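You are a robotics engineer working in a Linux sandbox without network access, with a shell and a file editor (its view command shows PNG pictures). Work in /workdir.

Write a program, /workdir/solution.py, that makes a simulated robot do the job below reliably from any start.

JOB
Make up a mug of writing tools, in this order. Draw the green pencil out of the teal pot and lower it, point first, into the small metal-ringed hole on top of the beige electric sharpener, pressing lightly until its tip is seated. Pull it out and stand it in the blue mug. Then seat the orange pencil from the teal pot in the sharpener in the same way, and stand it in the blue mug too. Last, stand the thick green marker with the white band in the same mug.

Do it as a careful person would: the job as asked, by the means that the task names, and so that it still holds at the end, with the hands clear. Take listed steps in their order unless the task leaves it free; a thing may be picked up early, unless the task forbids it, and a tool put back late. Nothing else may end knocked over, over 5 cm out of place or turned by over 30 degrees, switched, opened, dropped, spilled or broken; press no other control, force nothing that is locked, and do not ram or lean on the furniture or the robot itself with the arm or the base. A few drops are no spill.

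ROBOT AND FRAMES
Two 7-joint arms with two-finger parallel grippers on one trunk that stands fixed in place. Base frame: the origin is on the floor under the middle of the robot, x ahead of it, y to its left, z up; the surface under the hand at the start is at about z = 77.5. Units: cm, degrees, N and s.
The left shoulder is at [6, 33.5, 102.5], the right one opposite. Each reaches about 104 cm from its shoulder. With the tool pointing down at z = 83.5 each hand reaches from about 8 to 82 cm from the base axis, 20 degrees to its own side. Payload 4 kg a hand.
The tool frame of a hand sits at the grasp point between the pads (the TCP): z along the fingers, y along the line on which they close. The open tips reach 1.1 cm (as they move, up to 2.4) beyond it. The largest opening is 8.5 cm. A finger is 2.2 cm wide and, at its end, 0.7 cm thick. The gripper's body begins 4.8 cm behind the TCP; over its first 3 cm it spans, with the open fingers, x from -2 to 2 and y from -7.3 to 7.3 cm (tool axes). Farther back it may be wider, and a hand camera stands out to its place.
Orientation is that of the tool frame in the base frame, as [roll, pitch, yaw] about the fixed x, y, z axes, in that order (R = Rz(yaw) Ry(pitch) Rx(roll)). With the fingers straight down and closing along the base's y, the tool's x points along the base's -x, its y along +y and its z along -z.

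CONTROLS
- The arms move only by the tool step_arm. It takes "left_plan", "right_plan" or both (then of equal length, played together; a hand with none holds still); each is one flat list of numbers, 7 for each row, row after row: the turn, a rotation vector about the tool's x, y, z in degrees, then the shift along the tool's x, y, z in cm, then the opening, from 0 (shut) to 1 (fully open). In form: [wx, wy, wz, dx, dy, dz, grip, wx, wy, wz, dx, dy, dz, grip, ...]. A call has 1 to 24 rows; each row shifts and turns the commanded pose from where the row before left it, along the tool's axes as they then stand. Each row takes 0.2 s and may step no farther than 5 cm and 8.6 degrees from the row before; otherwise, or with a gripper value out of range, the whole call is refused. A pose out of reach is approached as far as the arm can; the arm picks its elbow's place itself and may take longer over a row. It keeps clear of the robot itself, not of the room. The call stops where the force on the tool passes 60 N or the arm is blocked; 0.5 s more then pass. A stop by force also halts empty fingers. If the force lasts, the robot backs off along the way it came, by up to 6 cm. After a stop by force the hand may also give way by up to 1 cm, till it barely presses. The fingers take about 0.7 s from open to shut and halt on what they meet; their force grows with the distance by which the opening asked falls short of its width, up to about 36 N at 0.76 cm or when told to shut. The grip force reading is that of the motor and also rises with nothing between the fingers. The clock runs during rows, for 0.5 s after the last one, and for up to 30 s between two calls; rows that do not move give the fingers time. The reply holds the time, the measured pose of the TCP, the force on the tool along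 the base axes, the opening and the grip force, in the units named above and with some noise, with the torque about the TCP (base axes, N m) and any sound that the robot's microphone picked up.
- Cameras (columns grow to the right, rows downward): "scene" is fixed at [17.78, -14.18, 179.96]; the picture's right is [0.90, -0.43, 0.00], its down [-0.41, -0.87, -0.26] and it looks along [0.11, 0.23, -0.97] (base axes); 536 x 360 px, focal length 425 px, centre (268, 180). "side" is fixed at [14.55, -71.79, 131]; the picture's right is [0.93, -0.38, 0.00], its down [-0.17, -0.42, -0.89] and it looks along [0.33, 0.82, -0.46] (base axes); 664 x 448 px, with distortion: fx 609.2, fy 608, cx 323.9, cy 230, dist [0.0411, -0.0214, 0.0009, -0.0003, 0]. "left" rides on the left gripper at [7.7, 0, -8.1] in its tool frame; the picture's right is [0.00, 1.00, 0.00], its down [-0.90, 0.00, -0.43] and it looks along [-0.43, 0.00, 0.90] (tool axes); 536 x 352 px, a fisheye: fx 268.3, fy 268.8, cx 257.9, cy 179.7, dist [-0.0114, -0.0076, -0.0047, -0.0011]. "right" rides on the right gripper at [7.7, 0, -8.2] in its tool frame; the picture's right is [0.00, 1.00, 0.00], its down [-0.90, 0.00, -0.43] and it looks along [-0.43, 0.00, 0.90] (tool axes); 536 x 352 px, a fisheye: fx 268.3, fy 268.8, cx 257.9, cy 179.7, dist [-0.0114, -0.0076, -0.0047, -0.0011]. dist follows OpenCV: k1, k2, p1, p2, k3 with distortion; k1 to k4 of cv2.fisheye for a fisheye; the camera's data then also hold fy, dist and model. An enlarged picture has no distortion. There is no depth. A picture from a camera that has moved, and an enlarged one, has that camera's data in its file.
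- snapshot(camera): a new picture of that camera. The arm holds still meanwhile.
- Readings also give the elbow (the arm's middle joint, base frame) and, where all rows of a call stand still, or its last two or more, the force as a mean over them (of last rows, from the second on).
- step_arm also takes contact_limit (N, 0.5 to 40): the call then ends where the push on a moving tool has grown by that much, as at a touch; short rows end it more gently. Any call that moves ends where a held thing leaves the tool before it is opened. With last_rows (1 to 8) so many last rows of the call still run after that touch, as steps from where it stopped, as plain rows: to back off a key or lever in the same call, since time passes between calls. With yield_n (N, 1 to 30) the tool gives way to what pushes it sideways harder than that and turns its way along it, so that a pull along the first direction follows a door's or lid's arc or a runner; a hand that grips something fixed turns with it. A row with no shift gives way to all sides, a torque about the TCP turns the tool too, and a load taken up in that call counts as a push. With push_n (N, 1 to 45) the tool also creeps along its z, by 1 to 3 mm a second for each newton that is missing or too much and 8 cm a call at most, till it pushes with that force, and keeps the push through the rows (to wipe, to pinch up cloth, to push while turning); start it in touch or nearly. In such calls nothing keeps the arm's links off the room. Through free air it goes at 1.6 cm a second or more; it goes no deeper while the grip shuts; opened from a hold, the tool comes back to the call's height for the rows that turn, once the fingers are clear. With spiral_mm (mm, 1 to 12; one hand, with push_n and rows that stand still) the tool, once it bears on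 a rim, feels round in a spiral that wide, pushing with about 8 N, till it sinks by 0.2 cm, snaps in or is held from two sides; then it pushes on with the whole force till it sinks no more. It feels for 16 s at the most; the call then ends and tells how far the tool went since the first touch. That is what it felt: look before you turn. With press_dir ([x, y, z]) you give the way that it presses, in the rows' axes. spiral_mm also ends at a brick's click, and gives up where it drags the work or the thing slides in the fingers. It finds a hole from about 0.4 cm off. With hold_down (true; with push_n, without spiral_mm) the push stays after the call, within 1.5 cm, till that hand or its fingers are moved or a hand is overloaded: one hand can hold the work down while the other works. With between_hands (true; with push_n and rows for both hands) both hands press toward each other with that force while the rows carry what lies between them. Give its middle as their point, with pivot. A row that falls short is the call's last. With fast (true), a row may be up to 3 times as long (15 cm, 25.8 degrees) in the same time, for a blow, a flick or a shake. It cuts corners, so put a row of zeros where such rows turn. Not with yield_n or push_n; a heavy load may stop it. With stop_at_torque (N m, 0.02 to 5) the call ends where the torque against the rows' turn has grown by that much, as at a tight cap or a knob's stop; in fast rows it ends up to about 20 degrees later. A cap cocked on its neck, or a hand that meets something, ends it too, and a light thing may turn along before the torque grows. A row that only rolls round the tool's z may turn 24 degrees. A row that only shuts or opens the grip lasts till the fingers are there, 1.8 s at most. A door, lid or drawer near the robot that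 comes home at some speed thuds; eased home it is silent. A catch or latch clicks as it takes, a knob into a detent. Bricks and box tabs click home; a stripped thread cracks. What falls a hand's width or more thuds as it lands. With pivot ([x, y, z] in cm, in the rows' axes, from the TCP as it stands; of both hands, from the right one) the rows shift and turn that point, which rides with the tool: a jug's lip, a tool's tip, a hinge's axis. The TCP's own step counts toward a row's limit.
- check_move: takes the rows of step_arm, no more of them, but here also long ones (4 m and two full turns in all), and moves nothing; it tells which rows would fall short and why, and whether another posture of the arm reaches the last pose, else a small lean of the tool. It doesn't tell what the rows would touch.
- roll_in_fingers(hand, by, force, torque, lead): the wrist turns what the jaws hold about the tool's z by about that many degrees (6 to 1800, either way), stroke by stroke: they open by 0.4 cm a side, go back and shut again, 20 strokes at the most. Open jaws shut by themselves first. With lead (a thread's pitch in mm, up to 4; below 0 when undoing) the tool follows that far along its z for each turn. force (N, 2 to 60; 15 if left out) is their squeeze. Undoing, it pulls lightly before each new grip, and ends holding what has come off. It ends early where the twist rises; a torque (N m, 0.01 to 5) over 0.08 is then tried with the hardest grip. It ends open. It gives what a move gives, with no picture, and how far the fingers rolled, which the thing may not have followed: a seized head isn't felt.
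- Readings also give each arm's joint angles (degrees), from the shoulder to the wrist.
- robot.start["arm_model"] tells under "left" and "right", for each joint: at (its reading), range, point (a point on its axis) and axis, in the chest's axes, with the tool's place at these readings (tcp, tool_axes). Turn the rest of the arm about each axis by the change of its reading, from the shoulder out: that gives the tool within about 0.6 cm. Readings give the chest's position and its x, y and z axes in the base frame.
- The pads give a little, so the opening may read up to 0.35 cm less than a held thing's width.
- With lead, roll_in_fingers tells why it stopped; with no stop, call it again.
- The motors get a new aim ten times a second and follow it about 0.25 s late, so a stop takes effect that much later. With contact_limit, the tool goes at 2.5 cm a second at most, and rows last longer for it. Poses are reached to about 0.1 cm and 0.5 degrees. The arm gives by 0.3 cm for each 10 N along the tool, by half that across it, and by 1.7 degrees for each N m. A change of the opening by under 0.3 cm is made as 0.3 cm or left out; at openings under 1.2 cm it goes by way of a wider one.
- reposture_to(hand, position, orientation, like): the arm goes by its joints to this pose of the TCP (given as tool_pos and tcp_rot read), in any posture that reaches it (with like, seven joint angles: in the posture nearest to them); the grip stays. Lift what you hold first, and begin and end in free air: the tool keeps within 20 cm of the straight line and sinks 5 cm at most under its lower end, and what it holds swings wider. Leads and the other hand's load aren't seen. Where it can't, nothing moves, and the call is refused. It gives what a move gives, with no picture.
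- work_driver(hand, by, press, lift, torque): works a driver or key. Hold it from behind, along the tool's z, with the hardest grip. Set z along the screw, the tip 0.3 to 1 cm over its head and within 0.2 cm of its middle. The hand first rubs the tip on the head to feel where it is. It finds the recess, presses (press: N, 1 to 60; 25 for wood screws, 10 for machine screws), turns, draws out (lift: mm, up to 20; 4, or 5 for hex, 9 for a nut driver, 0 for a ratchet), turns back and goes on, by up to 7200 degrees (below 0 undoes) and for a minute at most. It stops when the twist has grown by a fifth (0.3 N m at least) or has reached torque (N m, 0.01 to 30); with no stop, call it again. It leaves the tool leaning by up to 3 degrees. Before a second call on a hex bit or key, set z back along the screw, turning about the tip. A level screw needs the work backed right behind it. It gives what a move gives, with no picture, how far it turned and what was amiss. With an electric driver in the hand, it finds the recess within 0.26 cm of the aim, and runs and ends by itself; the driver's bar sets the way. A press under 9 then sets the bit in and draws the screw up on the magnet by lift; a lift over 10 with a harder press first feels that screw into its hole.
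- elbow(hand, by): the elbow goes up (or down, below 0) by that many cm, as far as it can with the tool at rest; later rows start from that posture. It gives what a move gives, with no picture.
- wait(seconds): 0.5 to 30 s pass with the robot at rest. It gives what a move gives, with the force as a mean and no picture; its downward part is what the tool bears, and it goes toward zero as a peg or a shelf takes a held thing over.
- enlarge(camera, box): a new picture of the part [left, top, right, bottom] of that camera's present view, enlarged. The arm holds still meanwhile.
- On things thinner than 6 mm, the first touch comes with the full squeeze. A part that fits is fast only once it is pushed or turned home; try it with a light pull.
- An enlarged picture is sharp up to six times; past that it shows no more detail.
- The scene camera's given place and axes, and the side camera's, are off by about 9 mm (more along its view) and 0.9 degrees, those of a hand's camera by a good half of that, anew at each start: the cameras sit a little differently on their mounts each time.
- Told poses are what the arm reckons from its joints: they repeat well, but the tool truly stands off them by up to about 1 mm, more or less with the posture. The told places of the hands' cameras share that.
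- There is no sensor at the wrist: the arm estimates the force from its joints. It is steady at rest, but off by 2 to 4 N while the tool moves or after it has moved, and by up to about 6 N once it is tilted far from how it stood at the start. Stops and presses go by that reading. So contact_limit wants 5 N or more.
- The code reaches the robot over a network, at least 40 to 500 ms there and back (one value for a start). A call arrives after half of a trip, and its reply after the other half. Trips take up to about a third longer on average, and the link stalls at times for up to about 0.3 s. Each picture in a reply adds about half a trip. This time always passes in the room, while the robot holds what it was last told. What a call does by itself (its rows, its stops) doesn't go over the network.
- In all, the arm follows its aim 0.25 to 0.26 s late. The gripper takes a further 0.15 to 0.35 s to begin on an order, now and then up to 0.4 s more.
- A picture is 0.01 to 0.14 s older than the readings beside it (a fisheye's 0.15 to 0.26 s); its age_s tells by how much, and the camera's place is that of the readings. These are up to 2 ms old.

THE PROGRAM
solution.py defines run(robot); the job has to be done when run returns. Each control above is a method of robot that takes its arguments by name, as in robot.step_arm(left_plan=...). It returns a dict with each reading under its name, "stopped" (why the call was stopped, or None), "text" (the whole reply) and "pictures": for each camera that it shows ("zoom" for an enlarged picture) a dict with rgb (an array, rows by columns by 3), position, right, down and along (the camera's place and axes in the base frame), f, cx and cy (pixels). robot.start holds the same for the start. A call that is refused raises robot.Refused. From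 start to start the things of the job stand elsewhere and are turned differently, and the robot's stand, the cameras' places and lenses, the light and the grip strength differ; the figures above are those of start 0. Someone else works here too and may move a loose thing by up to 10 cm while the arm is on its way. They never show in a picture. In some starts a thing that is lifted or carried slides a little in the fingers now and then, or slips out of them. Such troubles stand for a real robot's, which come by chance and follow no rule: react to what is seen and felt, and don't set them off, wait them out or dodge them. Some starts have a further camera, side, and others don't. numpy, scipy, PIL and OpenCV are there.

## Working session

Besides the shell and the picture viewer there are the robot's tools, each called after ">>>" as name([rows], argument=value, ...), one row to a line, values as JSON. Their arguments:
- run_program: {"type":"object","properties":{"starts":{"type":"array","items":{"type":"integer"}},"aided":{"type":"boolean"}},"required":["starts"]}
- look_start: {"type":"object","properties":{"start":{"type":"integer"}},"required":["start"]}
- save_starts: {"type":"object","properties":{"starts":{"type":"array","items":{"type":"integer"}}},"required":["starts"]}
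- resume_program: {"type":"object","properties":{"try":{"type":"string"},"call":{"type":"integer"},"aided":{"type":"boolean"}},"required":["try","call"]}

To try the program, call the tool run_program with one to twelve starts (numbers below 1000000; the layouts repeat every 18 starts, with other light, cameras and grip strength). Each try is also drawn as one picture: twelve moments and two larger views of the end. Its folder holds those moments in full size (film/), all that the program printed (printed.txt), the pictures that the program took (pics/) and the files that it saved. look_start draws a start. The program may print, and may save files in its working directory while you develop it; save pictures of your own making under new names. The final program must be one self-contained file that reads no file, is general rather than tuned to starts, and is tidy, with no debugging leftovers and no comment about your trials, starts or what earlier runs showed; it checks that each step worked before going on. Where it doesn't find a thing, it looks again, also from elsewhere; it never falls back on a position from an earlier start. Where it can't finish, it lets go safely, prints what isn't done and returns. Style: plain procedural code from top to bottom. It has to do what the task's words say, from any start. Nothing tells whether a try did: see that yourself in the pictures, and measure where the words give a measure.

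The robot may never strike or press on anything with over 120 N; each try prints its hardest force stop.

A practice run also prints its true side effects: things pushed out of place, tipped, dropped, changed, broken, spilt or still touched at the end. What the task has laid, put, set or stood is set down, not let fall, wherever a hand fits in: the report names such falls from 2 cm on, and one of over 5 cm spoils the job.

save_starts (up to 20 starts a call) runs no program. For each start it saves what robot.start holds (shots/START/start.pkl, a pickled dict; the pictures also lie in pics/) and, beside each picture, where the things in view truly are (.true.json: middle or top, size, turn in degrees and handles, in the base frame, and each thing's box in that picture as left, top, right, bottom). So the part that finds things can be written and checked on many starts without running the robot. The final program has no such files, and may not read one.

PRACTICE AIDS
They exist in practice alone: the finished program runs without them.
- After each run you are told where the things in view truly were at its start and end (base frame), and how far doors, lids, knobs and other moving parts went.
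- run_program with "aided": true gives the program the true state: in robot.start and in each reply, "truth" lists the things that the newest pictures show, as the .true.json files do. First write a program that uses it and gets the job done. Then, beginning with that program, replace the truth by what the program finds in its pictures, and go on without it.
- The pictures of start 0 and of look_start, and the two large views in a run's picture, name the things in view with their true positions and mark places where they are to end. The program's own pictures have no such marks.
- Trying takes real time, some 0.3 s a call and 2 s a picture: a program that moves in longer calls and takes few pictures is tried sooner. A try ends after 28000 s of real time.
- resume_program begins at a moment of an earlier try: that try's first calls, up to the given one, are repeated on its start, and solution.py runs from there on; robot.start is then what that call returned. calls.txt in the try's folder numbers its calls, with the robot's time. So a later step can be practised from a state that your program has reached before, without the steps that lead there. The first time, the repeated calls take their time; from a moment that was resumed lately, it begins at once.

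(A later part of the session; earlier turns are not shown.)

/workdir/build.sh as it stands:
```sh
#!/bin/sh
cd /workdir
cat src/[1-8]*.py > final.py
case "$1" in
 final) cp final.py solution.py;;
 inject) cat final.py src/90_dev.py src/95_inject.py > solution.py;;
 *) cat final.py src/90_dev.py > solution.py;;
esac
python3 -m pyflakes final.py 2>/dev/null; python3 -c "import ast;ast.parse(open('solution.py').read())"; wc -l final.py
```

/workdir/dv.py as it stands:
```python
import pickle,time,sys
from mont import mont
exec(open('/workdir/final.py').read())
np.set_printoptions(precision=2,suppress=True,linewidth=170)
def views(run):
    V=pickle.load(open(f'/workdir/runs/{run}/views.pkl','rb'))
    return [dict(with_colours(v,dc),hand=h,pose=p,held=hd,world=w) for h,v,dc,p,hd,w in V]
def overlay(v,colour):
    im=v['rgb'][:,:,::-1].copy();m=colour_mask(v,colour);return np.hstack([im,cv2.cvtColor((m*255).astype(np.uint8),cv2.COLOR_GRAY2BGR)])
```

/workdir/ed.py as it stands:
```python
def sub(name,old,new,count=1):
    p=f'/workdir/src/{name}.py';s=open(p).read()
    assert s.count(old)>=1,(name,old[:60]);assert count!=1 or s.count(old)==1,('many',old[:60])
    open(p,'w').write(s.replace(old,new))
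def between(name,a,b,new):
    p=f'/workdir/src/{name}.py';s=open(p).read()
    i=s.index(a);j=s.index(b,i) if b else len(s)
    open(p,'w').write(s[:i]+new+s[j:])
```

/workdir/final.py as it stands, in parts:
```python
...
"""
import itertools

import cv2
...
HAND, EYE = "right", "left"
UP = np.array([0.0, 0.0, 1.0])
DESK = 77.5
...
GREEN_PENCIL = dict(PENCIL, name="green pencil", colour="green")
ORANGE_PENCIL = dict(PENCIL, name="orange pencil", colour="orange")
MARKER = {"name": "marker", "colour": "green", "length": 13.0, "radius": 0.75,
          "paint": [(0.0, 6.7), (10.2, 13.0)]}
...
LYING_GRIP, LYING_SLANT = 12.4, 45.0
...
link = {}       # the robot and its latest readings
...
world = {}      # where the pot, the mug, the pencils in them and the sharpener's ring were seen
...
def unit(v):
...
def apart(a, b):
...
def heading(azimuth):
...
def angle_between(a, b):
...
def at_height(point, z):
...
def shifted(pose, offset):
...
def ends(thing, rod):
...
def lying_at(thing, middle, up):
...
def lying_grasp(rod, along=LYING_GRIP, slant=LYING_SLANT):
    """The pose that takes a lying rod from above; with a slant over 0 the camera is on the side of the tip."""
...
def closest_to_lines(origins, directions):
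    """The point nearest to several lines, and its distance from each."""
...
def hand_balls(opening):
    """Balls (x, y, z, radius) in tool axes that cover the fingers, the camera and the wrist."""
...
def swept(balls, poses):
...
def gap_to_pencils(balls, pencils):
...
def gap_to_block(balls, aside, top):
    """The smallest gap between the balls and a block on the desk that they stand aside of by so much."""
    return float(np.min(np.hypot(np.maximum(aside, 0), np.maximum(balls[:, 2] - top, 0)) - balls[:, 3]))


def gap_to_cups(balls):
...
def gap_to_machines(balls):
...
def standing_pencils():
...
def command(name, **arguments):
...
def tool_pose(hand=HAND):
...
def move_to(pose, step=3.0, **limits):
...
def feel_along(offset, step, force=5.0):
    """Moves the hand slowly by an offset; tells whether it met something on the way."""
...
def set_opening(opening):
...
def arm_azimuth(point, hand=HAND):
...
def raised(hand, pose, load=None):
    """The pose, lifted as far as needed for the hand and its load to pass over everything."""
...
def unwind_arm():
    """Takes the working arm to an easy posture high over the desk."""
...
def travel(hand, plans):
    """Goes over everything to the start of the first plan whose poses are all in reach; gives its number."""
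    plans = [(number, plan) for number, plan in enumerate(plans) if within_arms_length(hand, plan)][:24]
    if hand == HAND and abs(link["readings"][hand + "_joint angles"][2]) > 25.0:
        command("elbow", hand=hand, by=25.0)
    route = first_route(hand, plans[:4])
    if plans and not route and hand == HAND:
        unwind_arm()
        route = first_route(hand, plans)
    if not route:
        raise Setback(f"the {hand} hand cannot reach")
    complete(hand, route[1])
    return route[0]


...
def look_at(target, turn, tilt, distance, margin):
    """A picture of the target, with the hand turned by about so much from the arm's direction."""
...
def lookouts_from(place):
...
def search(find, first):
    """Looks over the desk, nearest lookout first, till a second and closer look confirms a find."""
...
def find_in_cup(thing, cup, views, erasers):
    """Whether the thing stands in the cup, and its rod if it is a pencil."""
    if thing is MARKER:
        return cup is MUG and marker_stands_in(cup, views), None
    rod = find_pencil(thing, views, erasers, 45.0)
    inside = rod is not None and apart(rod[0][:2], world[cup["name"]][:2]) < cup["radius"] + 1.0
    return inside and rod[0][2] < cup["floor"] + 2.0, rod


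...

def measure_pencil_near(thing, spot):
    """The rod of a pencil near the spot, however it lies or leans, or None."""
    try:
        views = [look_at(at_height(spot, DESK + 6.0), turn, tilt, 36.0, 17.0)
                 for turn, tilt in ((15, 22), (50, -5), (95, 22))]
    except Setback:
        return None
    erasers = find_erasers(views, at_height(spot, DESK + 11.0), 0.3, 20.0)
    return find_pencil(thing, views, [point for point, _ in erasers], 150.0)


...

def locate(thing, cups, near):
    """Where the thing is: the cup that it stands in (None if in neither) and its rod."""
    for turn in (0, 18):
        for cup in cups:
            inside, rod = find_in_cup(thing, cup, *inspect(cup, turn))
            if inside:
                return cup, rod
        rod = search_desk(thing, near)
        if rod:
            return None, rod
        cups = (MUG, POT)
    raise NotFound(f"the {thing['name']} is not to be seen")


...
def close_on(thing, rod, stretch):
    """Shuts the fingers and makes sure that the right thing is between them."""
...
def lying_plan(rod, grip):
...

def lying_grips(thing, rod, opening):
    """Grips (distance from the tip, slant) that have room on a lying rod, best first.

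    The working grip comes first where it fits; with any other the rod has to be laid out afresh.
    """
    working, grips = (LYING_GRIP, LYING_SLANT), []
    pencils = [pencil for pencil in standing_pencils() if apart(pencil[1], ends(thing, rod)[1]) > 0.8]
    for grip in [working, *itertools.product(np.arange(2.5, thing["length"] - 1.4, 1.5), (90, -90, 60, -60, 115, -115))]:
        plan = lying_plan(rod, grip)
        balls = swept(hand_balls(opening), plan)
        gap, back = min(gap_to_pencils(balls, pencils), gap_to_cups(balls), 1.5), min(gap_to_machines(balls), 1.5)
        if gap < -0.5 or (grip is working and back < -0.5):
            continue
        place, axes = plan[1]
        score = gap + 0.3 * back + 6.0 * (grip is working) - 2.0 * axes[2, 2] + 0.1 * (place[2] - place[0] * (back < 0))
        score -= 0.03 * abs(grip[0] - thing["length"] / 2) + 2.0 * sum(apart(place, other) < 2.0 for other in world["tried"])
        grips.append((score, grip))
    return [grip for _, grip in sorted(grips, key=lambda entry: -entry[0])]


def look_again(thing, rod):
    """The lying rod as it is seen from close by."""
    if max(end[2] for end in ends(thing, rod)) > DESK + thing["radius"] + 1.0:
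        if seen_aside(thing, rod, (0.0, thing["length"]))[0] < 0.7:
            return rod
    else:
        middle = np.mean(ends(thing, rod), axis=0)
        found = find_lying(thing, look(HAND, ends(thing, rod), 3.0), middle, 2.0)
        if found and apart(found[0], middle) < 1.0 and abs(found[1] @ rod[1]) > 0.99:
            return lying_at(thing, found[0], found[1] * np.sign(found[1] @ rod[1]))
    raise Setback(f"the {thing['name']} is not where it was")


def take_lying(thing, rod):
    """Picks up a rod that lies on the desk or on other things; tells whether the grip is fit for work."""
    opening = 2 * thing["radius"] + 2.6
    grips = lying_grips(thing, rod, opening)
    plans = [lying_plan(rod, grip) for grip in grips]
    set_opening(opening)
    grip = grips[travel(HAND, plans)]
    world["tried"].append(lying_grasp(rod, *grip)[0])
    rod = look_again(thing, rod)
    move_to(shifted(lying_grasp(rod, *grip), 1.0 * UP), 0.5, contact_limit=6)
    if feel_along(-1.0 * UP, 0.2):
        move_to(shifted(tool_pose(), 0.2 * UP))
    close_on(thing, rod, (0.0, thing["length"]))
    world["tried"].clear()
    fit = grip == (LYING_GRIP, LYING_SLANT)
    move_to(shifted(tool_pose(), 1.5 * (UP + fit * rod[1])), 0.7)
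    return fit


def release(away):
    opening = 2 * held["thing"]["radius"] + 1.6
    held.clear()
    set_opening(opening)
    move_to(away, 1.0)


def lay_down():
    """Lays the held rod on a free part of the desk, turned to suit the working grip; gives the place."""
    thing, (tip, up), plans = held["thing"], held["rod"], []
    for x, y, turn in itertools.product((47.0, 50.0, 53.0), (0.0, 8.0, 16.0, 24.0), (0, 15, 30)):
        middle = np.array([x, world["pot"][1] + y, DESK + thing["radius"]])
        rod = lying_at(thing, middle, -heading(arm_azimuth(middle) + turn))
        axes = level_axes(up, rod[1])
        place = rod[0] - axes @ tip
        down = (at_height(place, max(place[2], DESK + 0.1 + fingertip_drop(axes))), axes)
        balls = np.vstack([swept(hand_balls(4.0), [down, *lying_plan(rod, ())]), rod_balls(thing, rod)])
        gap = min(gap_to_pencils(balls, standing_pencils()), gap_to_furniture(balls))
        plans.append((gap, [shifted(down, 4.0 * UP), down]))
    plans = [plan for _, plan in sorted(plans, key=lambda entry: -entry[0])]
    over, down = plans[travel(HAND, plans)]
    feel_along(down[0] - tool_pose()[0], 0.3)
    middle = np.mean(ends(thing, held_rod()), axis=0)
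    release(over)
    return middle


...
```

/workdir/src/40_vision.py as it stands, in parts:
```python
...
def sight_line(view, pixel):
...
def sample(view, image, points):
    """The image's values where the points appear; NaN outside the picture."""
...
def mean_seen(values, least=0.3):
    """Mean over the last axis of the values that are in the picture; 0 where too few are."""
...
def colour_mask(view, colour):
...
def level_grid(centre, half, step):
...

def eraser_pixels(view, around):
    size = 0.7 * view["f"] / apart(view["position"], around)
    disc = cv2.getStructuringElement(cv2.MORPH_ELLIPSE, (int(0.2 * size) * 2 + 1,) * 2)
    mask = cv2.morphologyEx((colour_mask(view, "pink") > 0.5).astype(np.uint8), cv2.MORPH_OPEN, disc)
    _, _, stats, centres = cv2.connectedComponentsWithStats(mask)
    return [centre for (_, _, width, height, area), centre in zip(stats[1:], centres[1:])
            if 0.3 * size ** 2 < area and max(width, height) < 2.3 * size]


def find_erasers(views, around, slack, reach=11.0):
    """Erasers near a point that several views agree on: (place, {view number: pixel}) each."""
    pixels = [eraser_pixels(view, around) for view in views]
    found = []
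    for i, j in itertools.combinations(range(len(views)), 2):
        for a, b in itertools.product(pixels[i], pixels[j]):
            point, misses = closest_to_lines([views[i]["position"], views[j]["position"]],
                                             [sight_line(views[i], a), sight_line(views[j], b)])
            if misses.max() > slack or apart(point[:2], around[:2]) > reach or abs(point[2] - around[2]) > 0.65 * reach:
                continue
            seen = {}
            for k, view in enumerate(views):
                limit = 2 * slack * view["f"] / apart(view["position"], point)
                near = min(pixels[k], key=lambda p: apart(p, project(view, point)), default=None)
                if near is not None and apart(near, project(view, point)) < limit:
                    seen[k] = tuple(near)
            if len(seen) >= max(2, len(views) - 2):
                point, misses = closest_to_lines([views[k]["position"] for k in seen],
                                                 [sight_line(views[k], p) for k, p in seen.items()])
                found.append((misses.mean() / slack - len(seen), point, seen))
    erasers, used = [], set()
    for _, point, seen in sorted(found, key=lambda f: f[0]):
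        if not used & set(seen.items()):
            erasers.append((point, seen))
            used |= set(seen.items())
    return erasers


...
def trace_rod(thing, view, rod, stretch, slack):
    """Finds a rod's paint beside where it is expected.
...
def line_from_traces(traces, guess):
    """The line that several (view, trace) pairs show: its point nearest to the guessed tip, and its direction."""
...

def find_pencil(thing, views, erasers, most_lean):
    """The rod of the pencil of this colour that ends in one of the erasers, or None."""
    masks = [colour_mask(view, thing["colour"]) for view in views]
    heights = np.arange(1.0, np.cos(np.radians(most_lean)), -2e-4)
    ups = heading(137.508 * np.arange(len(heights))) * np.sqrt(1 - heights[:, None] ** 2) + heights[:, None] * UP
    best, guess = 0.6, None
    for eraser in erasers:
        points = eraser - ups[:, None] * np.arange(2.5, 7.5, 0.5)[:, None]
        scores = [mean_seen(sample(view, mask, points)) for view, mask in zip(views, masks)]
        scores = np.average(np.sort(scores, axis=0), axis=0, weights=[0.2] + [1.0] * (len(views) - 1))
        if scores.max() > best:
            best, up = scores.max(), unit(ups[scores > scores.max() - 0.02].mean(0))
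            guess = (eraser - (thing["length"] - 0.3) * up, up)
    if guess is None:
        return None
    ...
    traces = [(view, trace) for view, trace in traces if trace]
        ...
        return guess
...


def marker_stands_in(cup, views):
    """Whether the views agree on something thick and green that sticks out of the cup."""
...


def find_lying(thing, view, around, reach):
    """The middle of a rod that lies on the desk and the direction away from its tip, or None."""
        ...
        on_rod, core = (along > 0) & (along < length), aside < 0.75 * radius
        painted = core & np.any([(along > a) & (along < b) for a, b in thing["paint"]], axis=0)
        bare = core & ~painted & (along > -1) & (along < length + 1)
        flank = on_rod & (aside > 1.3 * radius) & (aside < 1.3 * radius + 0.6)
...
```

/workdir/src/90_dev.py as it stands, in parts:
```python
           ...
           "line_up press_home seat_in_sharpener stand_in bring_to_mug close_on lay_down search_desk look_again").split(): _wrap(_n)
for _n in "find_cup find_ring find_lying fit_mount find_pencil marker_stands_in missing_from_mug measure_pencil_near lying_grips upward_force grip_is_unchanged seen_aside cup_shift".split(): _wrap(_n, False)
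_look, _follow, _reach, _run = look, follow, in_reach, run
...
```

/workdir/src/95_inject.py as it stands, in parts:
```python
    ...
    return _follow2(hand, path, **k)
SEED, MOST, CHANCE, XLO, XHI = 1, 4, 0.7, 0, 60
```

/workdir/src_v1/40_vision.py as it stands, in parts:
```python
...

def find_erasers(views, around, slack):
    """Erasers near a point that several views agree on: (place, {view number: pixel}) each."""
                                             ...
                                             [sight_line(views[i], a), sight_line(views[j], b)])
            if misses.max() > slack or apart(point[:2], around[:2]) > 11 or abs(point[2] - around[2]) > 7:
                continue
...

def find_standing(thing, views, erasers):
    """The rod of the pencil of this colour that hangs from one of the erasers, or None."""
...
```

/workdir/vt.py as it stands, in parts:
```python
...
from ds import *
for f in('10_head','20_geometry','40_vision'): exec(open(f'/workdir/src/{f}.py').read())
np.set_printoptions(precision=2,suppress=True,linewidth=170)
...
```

View /workdir/v/a.png

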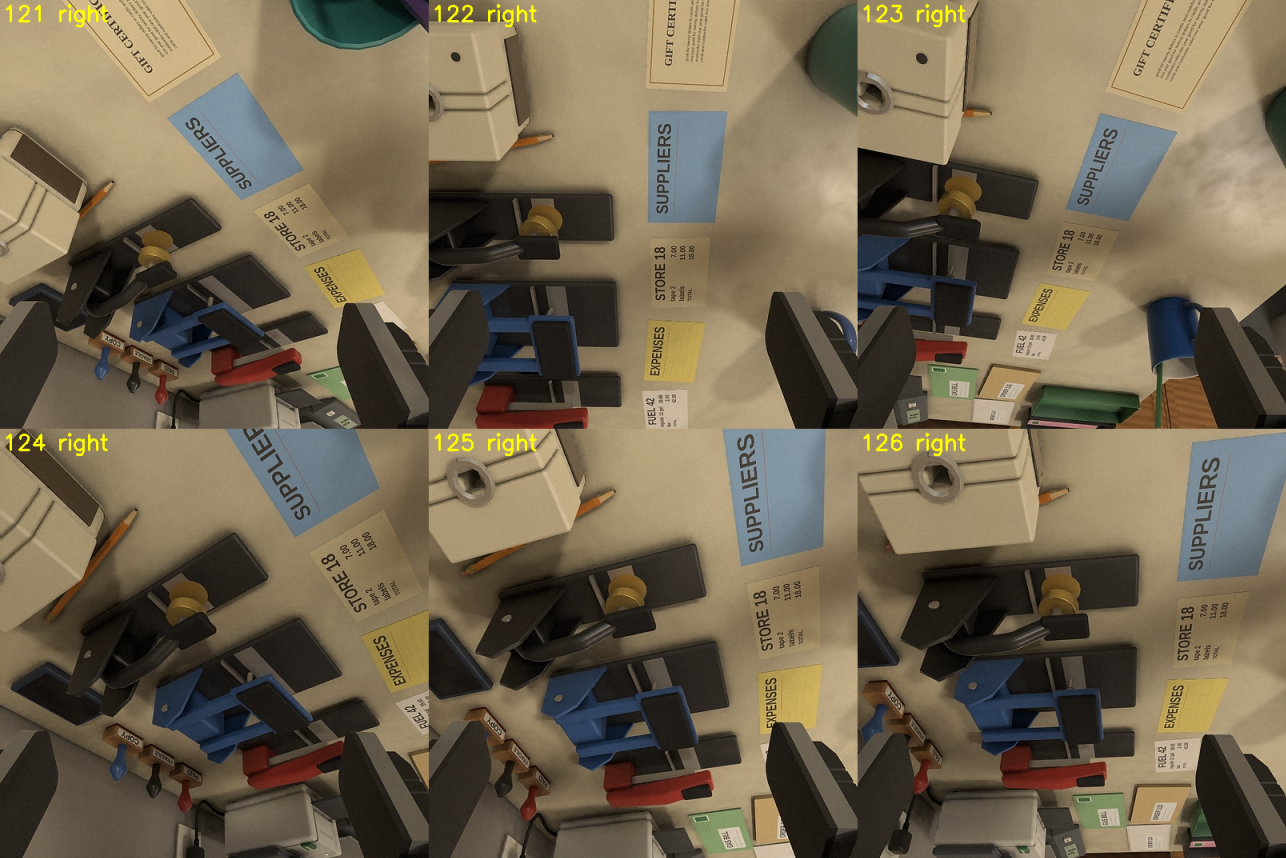

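```bash
cd /workdir && python3 - <<'E'
from ed import *
between('40_vision','def find_pencil','def marker_stands_in','''def refined(thing, views, guess, stretch):
    """The rod as its paint shows it in several views, if that agrees with the guess; else the guess."""
    traces = [(view, trace_rod(thing, view, guess, stretch, (0.6, 0.4))) for view in views]
    traces = [(view, trace) for view, trace in traces if trace]
    if len(traces) < 2:
        return guess
    rod = line_from_traces(traces, guess)
    agrees = apart(ends(thing, rod)[1], ends(thing, guess)[1]) < 0.5 and angle_between(rod[1], guess[1]) < 6
    return rod if agrees else guess


def find_standing(thing, views, erasers):
    """The rod of the pencil of this colour that hangs from one of the erasers, or None."""
    masks = [colour_mask(view, thing["colour"]) for view in views]
    ups = level_grid(UP, 1.0, 0.04).reshape(-1, 3)
    ups /= np.linalg.norm(ups, axis=1, keepdims=True)
    best, guess = 0.6, None
    for eraser in erasers:
        points = eraser - ups[:, None] * np.arange(2.5, 7.5, 0.5)[:, None]
        scores = [mean_seen(sample(view, mask, points)) for view, mask in zip(views, masks)]
        scores = np.average(np.sort(scores, axis=0), axis=0, weights=[0.2] + [1.0] * (len(views) - 1))
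        if scores.max() > best:
            best, up = scores.max(), unit(ups[scores > scores.max() - 0.02].mean(0))
            guess = (eraser - (thing["length"] - 0.3) * up, up)
    return guess and refined(thing, views, guess, (9.5, 16.0))


''')
sub('40_vision','''def find_erasers(views, around, slack, reach=11.0):''','''def find_erasers(views, around, slack):''')
sub('40_vision','''> reach or abs(point[2] - around[2]) > 0.65 * reach:''','''> 11 or abs(point[2] - around[2]) > 7:''')
sub('40_vision','''def eraser_pixels(view, around):
    size = 0.7 * view["f"] / apart(view["position"], around)
    disc = cv2.getStructuringElement(cv2.MORPH_ELLIPSE, (int(0.2 * size) * 2 + 1,) * 2)
    mask = cv2.morphologyEx((colour_mask(view, "pink") > 0.5).astype(np.uint8), cv2.MORPH_OPEN, disc)
''','''def disc(radius):
    return cv2.getStructuringElement(cv2.MORPH_ELLIPSE, (2 * int(radius) + 1,) * 2)


def eraser_pixels(view, around):
    size = 0.7 * view["f"] / apart(view["position"], around)
    mask = cv2.morphologyEx((colour_mask(view, "pink") > 0.5).astype(np.uint8), cv2.MORPH_OPEN, disc(0.2 * size))
''')
s=open('src/40_vision.py').read()
s=s.replace('''        painted = core & np.any([(along > a) & (along < b) for a, b in thing["paint"]], axis=0)
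''','''        painted = core & is_painted(thing, along)
''').replace('''def find_lying(thing''','''def is_painted(thing, along):
    return np.any([(along > a) & (along < b) for a, b in thing["paint"]], axis=0)


def find_lying(thing''')
s+='''

def find_loose(thing, views, around):
    """The rod of a thing near a point, however it lies or leans, or None.

    Lines are tried through pairs of points at which several views show thin streaks of its colour.
    """
    step, radius, length = 0.3, thing["radius"], thing["length"]
    streaks = [cv2.morphologyEx(colour_mask(view, thing["colour"]), cv2.MORPH_TOPHAT,
                                disc(2.5 * radius * view["f"] / apart(view["position"], around))) for view in views]
    grid = np.vstack([level_grid(at_height(around, DESK + z), 18.0, step).reshape(-1, 3)
                      for z in np.arange(radius, 22.0, step)])
    votes = sum(sample(view, streak, grid) > 0.5 for view, streak in zip(views, streaks))
    cloud, odds = grid[votes > 1], 12.0 ** votes[votes > 1]
    if len(cloud) < 20:
        return None
    pinks = [colour_mask(view, "pink") for view in views]
    marks, along = np.arange(-1.5, length + 1.5, step), np.arange(-length - 1.5, length + 1.5, step)
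    painted, eraser = is_painted(thing, marks), (marks > length - 0.8) & (marks < length) & (thing is not MARKER)
    best, guess = 0.45, None
    for a, b in np.random.default_rng(0).choice(cloud, (1500, 2), p=odds / odds.sum()):
        if not 2.5 < apart(a, b) < length:
            continue
        up, ridges, pink = unit(b - a), [], 0.0
        points = a + along[:, None] * up
        for view, streak, mask in zip(views, streaks, pinks):
            across = 1.8 * radius * unit(np.cross(up, a - view["position"]))
            left, middle, right = np.nan_to_num(sample(view, streak, np.array([points - across, points, points + across])))
            ridges.append(middle - np.maximum(left, right))
            pink = pink + np.nan_to_num(sample(view, mask, points))
        seen = np.sort(ridges, axis=0)[-3:].mean(0) - 3.0 * (points[:, 2] < DESK - 0.3) * np.sign(best)
        scores = np.correlate(seen, (painted - 0.5 * ~painted) / painted.sum()) + 0.02 * np.correlate(pink, eraser)
        if scores.max() > best:
            best, guess = scores.max(), (points[np.argmax(scores)] - marks[0] * up, up)
    return guess and refined(thing, views, guess, (0.0, length))
'''
s=s.replace('''        seen = np.sort(ridges, axis=0)[-3:].mean(0) - 3.0 * (points[:, 2] < DESK - 0.3) * np.sign(best)
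''','''        seen = np.sort(ridges, axis=0)[-3:].mean(0) * (points[:, 2] > DESK - 0.3)
''')
open('src/40_vision.py','w').write(s)
sub('50_looking','find_pencil(thing, views, erasers, 45.0)','find_standing(thing, views, erasers)')
E
./build.sh inject; cat > t8.py <<'E'
from dv import *
import re
for run in sys.argv[1:]:
    V=views(run); L=open(f'runs/{run}/dev.txt').read().split('\n')
    looks=[];thing=None;n=0
    for i,l in enumerate(L):
        m=re.search(r' look (\d+)',l)
        if m: looks.append(int(m.group(1)))
        if ' search_desk ' in l and '->' not in l: thing=GREEN_PENCIL if 'green' in l else ORANGE_PENCIL if 'orange' in l else MARKER
        if '-> measure_pencil_near' in l and n<16:
            n+=1
            vs=[V[k] for k in looks[-3:]]
            c=closest_to_lines([v['position'] for v in vs],[sight_line(v,np.array(v['rgb'].shape[1::-1])/2) for v in vs])[0]
            t=time.time(); r=find_loose(thing,vs,at_height(c,DESK+6))
            print(run[-6:],looks[-3:],thing['colour'],r and (r[0],r[1]),'| was',l.split('near')[1],f'{time.time()-t:.1f}s')
E
python3 t8.py 009_start4 009_start6 009_start3 2>&1 | sed 's/array//g'
```

```text
1316 final.py
start4 [24, 25, 26] green (([56.24, -5.47, 77.72]), ([0.52, 0.85, 0.07])) | was  None 0.7s
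start4 [36, 37, 38] green (([56.21, -5.53, 77.75]), ([0.52, 0.85, 0.07])) | was  None 0.6s
start4 [48, 49, 50] green (([56.25, -5.46, 77.7 ]), ([0.52, 0.85, 0.07])) | was  None 0.6s
start4 [55, 56, 57] green (([54.19,  2.49, 77.69]), ([-0.47, -0.89,  0.01])) | was  [[54.21  2.54 77.67] [-0.47 -0.89  0.01]] 0.5s
start4 [78, 79, 80] green (([52.83,  6.07, 77.74]), ([-0.43,  0.9 , -0.01])) | was  None 0.5s
start4 [91, 92, 93] green (([52.98,  6.14, 77.68]), ([-0.43,  0.9 , -0.01])) | was  None 0.6s
start4 [98, 99, 100] green (([50.96,  2.48, 77.68]), ([-0.44, -0.9 ,  0.  ])) | was  [[51.06  2.74 77.66] [-0.43 -0.9   0.  ]] 0.6s
start4 [111, 112, 113] green (([50.3 , -0.06, 77.8 ]), ([-0.49, -0.87, -0.  ])) | was  [[50.46  0.18 77.78] [-0.49 -0.87 -0.  ]] 0.6s
start4 [124, 125, 126] green (([46.92,  0.49, 77.76]), ([-0.45, -0.89,  0.  ])) | was  [[46.96  0.59 77.79] [-0.45 -0.89 -0.  ]] 0.6s
start4 [137, 138, 139] green (([46.92,  0.48, 77.75]), ([-0.45, -0.89, -0.  ])) | was  [[46.96  0.58 77.78] [-0.45 -0.89 -0.  ]] 0.6s
start4 [149, 150, 151] green (([46.84,  0.34, 77.71]), ([-0.45, -0.89,  0.  ])) | was  [[46.96  0.59 77.74] [-0.45 -0.89 -0.  ]] 0.6s
start4 [156, 157, 158] green (([53.99,  2.2 , 77.69]), ([-0.46, -0.89,  0.01])) | was  [[54.13  2.45 77.69] [-0.46 -0.89  0.01]] 0.5s
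start4 [169, 170, 171] green (([34.42,  6.8 , 88.57]), ([-0.77,  0.12, -0.63])) | was  None 0.5s
start4 [181, 182, 183] green (([34.44,  6.82, 88.55]), ([-0.77,  0.12, -0.63])) | was  None 0.5s
start4 [193, 194, 195] green (([34.44,  6.81, 88.59]), ([-0.77,  0.12, -0.63])) | was  None 0.5s
start6 [26, 27, 28] green (([ 46.02, -10.3 ,  77.19]), ([ 0.87, -0.5 ,  0.04])) | was  [[ 45.77 -10.15  77.14] [ 0.87 -0.5   0.04]] 0.5s
start6 [33, 34, 35] green (([53.89,  2.54, 77.84]), ([-0.45, -0.89,  0.  ])) | was  [[54.02  2.76 77.84] [-0.45 -0.89  0.  ]] 0.4s
start6 [54, 55, 56] green (([48.25, 26.83, 77.98]), ([ 0.52,  0.86, -0.  ])) | was  None 0.5s
start6 [61, 62, 63] green (([50.99,  3.22, 77.85]), ([-0.43, -0.9 ,  0.  ])) | was  [[51.09  3.49 77.81] [-0.43 -0.9   0.  ]] 0.6s
start6 [77, 78, 79] green (([44.29, 17.02, 77.79]), ([ 0.61, -0.79,  0.  ])) | was  [[44.28 17.09 77.8 ] [ 0.6 -0.8  0. ]] 0.5s
start6 [84, 85, 86] green (([54.02,  2.88, 77.87]), ([-0.45, -0.89,  0.  ])) | was  [[54.13  3.09 77.85] [-0.45 -0.89  0.  ]] 0.5s
start6 [97, 98, 99] green (([45.89, 13.45, 77.95]), ([ 0.26, -0.97, -0.02])) | was  [[45.92 13.68 78.22] [ 0.25 -0.97 -0.04]] 0.4s
start3 [24, 25, 26] green (([48.31, -8.52, 77.73]), ([ 1.  , -0.04, -0.  ])) | was  None 0.5s
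start3 [31, 32, 33] green (([51.  ,  2.38, 77.69]), ([-0.43, -0.9 ,  0.  ])) | was  [[51.04  2.47 77.66] [-0.43 -0.9   0.01]] 0.6s
start3 [44, 45, 46] green (([55.69, -1.7 , 77.67]), ([-0.71, -0.71,  0.  ])) | was  [[55.76 -1.6  77.67] [-0.71 -0.71  0.  ]] 0.5s
start3 [51, 52, 53] green (([54.08,  2.14, 77.67]), ([-0.46, -0.89,  0.01])) | was  [[54.19  2.3  77.68] [-0.46 -0.89  0.01]] 0.5s
start3 [83, 84, 85] orange (([46.89,  2.32, 77.71]), ([0.85, 0.52, 0.08])) | was  [[46.68  2.36 77.57] [0.86 0.51 0.09]] 0.6s
start3 [90, 91, 92] orange (([48.23, 26.98, 77.78]), ([-0.14, -0.99,  0.  ])) | was  [[48.26 27.17 77.62] [-0.14 -0.99  0.02]] 0.6s
start3 [121, 122, 123] orange (([66.79,  3.46, 75.82]), ([-0.32, -0.32,  0.89])) | was  None 0.4s
start3 [124, 125, 126] orange (([63.79,  2.68, 77.4 ]), ([0.98, 0.21, 0.  ])) | was  [[64.03  3.14 76.81] [0.98 0.19 0.02]] 0.5s
start3 [153, 154, 155] orange (([61.92, -2.21, 91.7 ]), ([ 0.26,  0.34, -0.9 ])) | was  None 0.4s
start3 [156, 157, 158] orange (([63.43,  2.68, 77.82]), ([0.98, 0.19, 0.02])) | was  [[65.69  5.23 69.12] [0.87 0.05 0.49]] 0.6s
start3 [186, 187, 188] orange (([60.85, -2.73, 91.38]), ([ 0.33,  0.37, -0.87])) | was  None 0.4s
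start3 [189, 190, 191] orange (([67.45,  1.82, 84.62]), ([ 0.82,  0.29, -0.49])) | was  None 0.6s
start3 [192, 193, 194] orange None | was  None 0.3s
start3 [195, 196, 197] orange None | was  None 0.4s
start3 [198, 199, 200] orange None | was  None 0.2s
start3 [227, 228, 229] orange (([61.57, -2.2 , 91.77]), ([ 0.27,  0.32, -0.91])) | was  None 0.4s
```

```bash
cd /workdir && sed 's/    return guess and refined(thing, views, guess, (0.0, length))/    print(f"score {best:.2f}", end=" "); return guess and refined(thing, views, guess, (0.0, length))/' final.py > /tmp/f.py && sed "s#/workdir/final.py#/tmp/f.py#" dv.py > dv2.py && sed 's/from dv /from dv2 /' t8.py > /tmp/t8.py && cp /tmp/t8.py t8b.py && python3 t8b.py 009_start4 009_start3 2>&1 | sed 's/array//g' | cut -c1-100; rm t8b.py dv2.py; sed -n 168,186p runs/009_start3/dev.txt | cut -c1-150
```

```text
score 1.10 start4 [24, 25, 26] green (([56.24, -5.47, 77.72]), ([0.52, 0.85, 0.07])) | was  None 0.7
score 1.10 start4 [36, 37, 38] green (([56.21, -5.53, 77.75]), ([0.52, 0.85, 0.07])) | was  None 0.6
score 1.10 start4 [48, 49, 50] green (([56.25, -5.46, 77.7 ]), ([0.52, 0.85, 0.07])) | was  None 0.5
score 1.10 start4 [55, 56, 57] green (([54.19,  2.49, 77.69]), ([-0.47, -0.89,  0.01])) | was  [[54.
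score 0.98 start4 [78, 79, 80] green (([52.83,  6.07, 77.74]), ([-0.43,  0.9 , -0.01])) | was  None 
score 0.98 start4 [91, 92, 93] green (([52.98,  6.14, 77.68]), ([-0.43,  0.9 , -0.01])) | was  None 
score 1.10 start4 [98, 99, 100] green (([50.96,  2.48, 77.68]), ([-0.44, -0.9 ,  0.  ])) | was  [[51
score 1.10 start4 [111, 112, 113] green (([50.3 , -0.06, 77.8 ]), ([-0.49, -0.87, -0.  ])) | was  [[
score 1.10 start4 [124, 125, 126] green (([46.92,  0.49, 77.76]), ([-0.45, -0.89,  0.  ])) | was  [[
score 1.10 start4 [137, 138, 139] green (([46.92,  0.48, 77.75]), ([-0.45, -0.89, -0.  ])) | was  [[
score 1.10 start4 [149, 150, 151] green (([46.84,  0.34, 77.71]), ([-0.45, -0.89,  0.  ])) | was  [[
score 1.10 start4 [156, 157, 158] green (([53.99,  2.2 , 77.69]), ([-0.46, -0.89,  0.01])) | was  [[
score 1.03 start4 [169, 170, 171] green (([34.42,  6.8 , 88.57]), ([-0.77,  0.12, -0.63])) | was  No
score 1.04 start4 [181, 182, 183] green (([34.44,  6.82, 88.55]), ([-0.77,  0.12, -0.63])) | was  No
score 1.04 start4 [193, 194, 195] green (([34.44,  6.81, 88.59]), ([-0.77,  0.12, -0.63])) | was  No
score 1.10 start3 [24, 25, 26] green (([48.31, -8.52, 77.73]), ([ 1.  , -0.04, -0.  ])) | was  None 
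score 1.11 start3 [31, 32, 33] green (([51.  ,  2.38, 77.69]), ([-0.43, -0.9 ,  0.  ])) | was  [[51.
score 1.11 start3 [44, 45, 46] green (([55.69, -1.7 , 77.67]), ([-0.71, -0.71,  0.  ])) | was  [[55.
score 1.10 start3 [51, 52, 53] green (([54.08,  2.14, 77.67]), ([-0.46, -0.89,  0.01])) | was  [[54.
score 1.12 start3 [83, 84, 85] orange (([46.89,  2.32, 77.71]), ([0.85, 0.52, 0.08])) | was  [[46.68
score 1.12 start3 [90, 91, 92] orange (([48.23, 26.98, 77.78]), ([-0.14, -0.99,  0.  ])) | was  [[48
score 0.55 start3 [121, 122, 123] orange (([66.79,  3.46, 75.82]), ([-0.32, -0.32,  0.89])) | was  N
score 0.63 start3 [124, 125, 126] orange (([63.79,  2.68, 77.4 ]), ([0.98, 0.21, 0.  ])) | was  [[64
score 0.58 start3 [153, 154, 155] orange (([61.92, -2.21, 91.7 ]), ([ 0.26,  0.34, -0.9 ])) | was  N
score 0.68 start3 [156, 157, 158] orange (([63.43,  2.68, 77.82]), ([0.98, 0.19, 0.02])) | was  [[65
score 0.60 start3 [186, 187, 188] orange (([60.85, -2.73, 91.38]), ([ 0.33,  0.37, -0.87])) | was  N
score 0.70 start3 [189, 190, 191] orange (([67.45,  1.82, 84.62]), ([ 0.82,  0.29, -0.49])) | was  N
score 0.45 start3 [192, 193, 194] orange None | was  None 0.3s
score 0.45 start3 [195, 196, 197] orange None | was  None 0.4s
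start3 [198, 199, 200] orange None | was  None 0.2s
score 0.56 start3 [227, 228, 229] orange (([61.57, -2.2 , 91.77]), ([ 0.27,  0.32, -0.91])) | was  N
     -> search_desk [[51.04  2.47 77.66] [-0.43 -0.9   0.01]]
   -> locate [None [[51.04  2.47 77.66] [-0.43 -0.9   0.01]]]
   take_lying green pencil [[51.04  2.47 77.66] [-0.43 -0.9   0.01]]
     -> lying_grips <53>
     mv r 2 [ 57.68 -18.23 103.16] az129 t22 [  8  41   5  53 -21  98 -55] w 3.31 t 177.0 
     mv r 22 [45.67 -8.75 86.04] az65 t45 [-36  57 -69 131 -56 -18 118] w 3.31 t 182.2 
     look_again green pencil [[51.04  2.47 77.66] [-0.43 -0.9   0.01]]
       look 34 right
       -> find_lying [[47.29 -5.49 77.88] [-0.41 -0.91  0.  ]]
     -> look_again [[50.87  2.55 77.88] [-0.41 -0.91  0.  ]]
     mv r 10 [45.82 -8.77 81.11] az66 t45 [-35  69 -68 131 -46 -25 118] w 3.31 t 186.2 
     mv r 6 [45.82 -8.75 80.1 ] az66 t45 [-35  71 -67 131 -44 -26 118] w 3.31 t 188.0 
     close_on green pencil [[50.87  2.55 77.88] [-0.41 -0.91  0.  ]] [0.00 17.60]
       mv r 2 [45.82 -8.75 80.11] az66 t45 [-35  71 -67 131 -45 -25 118] w 0.79 t 189.3 
       look 35 right
       -> seen_aside [0.19 view [[50.32  1.04 77.87] [ 44.36 -11.96  77.88]]]
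     mv r 4 [ 45.24 -10.12  81.62] az66 t45 [-38  68 -68 132 -48 -23 121] w 0.79 t 191.9 
   -> take_lying True
   seat_in_sharpener
```

```bash
cd /workdir && python3 - <<'E'
from ed import *
sub('40_vision','best, guess = 0.45, None\n    for a, b in np.random','best, guess = 0.72, None\n    for a, b in np.random')
sub('40_vision','''            left, middle, right = np.nan_to_num(sample(view, streak, np.array([points - across, points, points + across])))
''','''            left, middle, right = np.nan_to_num([sample(view, streak, points + side * across) for side in (-1, 0, 1)])
''')
sub('20_geometry','''    return float(np.min(np.hypot(np.maximum(aside, 0), np.maximum(balls[:, 2] - top, 0)) - balls[:, 3]))''',
'''    above = balls[:, 2] - top
    gaps = np.where((aside > 0) & (above > 0), np.hypot(aside, above), np.maximum(aside, above))
    return float(np.min(gaps - balls[:, 3]))''')
between('50_looking','def measure_pencil_near','def locate','''def measure_loose(thing, spot):
    """The rod of a thing near the spot as views from four sides show it, or None."""
    spot, views = at_height(spot, DESK + 6.0), []
    for turn, tilt in ((-10, 15), (25, -20), (70, 15), (120, 5)):
        with contextlib.suppress(Setback):
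            views.append(look_at(spot, turn, tilt, 36.0, 17.0))
    return find_loose(thing, views, spot) if len(views) > 2 else None


def search_desk(thing, near):
    """The rod of a thing that is in neither cup, or None."""
    found = search(lambda *where: find_lying(thing, *where), near)
    if not found:
        return next(filter(None, (measure_loose(thing, spot) for spot in [near] + lookouts_from(near)[:3])), None)
    undisturbed = thing is MARKER and not world["tried"]
    return (None if undisturbed else measure_loose(thing, found[0])) or lying_at(thing, *found)


''')
sub('10_head','import itertools\n','import contextlib\nimport itertools\n')
sub('30_arms','''    if hand == HAND and abs(link["readings"][hand + "_joint angles"][2]) > 25.0:
        command("elbow", hand=hand, by=25.0)
''','''    angles = link["readings"][hand + "_joint angles"]
    if hand == HAND and (angles[5] < 0.0 or abs(angles[0]) > 120.0):
        with contextlib.suppress(Setback):
            unwind_arm()
    elif hand == HAND and abs(angles[2]) > 25.0:
        command("elbow", hand=hand, by=25.0)
''')
between('60_steps','def lying_grips','def look_again','''def lying_grips(thing, rod, opening):
    """Grips (distance from the tip, slant) that have room on a lying rod, best first.

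    The working grip comes first where it fits; with any other the rod has to be laid out afresh.
    """
    working, grips = (LYING_GRIP, LYING_SLANT), []
    pencils = [pencil for pencil in standing_pencils() if apart(pencil[1], ends(thing, rod)[1]) > 0.8]
    others = itertools.product(np.arange(2.2, thing["length"] - 1.4, 1.5), (90, -90, 65, -65, 45, -45, 115, -115))
    for grip in [working, *others]:
        plan = lying_plan(rod, grip)
        place, axes = plan[1]
        balls = swept(hand_balls(opening), plan)
        gap, back = min(gap_to_pencils(balls, pencils), gap_to_cups(balls), 1.5), min(gap_to_machines(balls), 1.5)
        if gap < -0.5 or axes[2, 2] > -0.6 or (grip is working and back < -0.5):
            continue
        failures = sum(apart(place, other) < 2.0 for other in world["tried"])
        score = gap + 0.4 * back - 2.0 * axes[2, 2] - 0.03 * abs(grip[0] - thing["length"] / 2)
        grips.append((score + 5.0 * (grip is working) - 2.0 * failures, grip))
    return [grip for _, grip in sorted(grips, key=lambda entry: -entry[0])]


''')
between('60_steps','def take_lying','def release','''def take_lying(thing, rod):
    """Picks up a rod that lies on the desk or on other things; tells whether the grip is fit for work."""
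    opening = 2 * thing["radius"] + 2.6
    set_opening(opening)
    grips = lying_grips(thing, rod, opening)
    plans = [lying_plan(rod, grip) for grip in grips]
    number = travel(HAND, [[raised(HAND, plan[0]), *plan] for plan in plans])
    grip, (over, grasp, _) = grips[number], plans[number]
    world["tried"].append(grasp[0])
    move_to(over, 1.0, contact_limit=8)
    rod = look_again(thing, rod)
    move_to(shifted(lying_grasp(rod, *grip), 1.0 * UP), 0.5, contact_limit=6)
    if feel_along(UP * (-1.0 if thing is MARKER else -1.8), 0.12):
        move_to(shifted(tool_pose(), 0.1 * UP))
    close_on(thing, rod, (0.0, thing["length"]))
    world["tried"].clear()
    fit = grip == (LYING_GRIP, LYING_SLANT)
    move_to(shifted(tool_pose(), 1.5 * (UP + fit * rod[1])), 0.7)
    return fit


''')
sub('60_steps','''    for x, y, turn in itertools.product((47.0, 50.0, 53.0), (0.0, 8.0, 16.0, 24.0), (0, 15, 30)):
        middle = np.array([x, world["pot"][1] + y, DESK + thing["radius"]])
        rod = lying_at(thing, middle, -heading(arm_azimuth(middle) + turn))''','''    for x, y, azimuth in itertools.product((44.0, 48.0, 52.0), (-12.0, -4.0, 4.0, 12.0), (90, 110, 130, 150)):
        middle = np.array([x, world["pot"][1] + y, DESK + thing["radius"]])
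        rod = lying_at(thing, middle, heading(azimuth))''')
sub('90_dev','find_pencil marker_stands_in missing_from_mug measure_pencil_near','find_standing marker_stands_in missing_from_mug measure_loose')
sub('95_inject','SEED, MOST, CHANCE, XLO, XHI = 1, 4, 0.7, 0, 60','SEED, MOST, CHANCE, XLO, XHI = 2, 4, 0.45, 0, 55')
E
./build.sh inject; awk 'length>120' final.py
```

```text
1320 final.py
        print(f"Not done: the {thing['name']} is not " + ("in the mug." if thing in seated else "sharpened or in the mug."))
```

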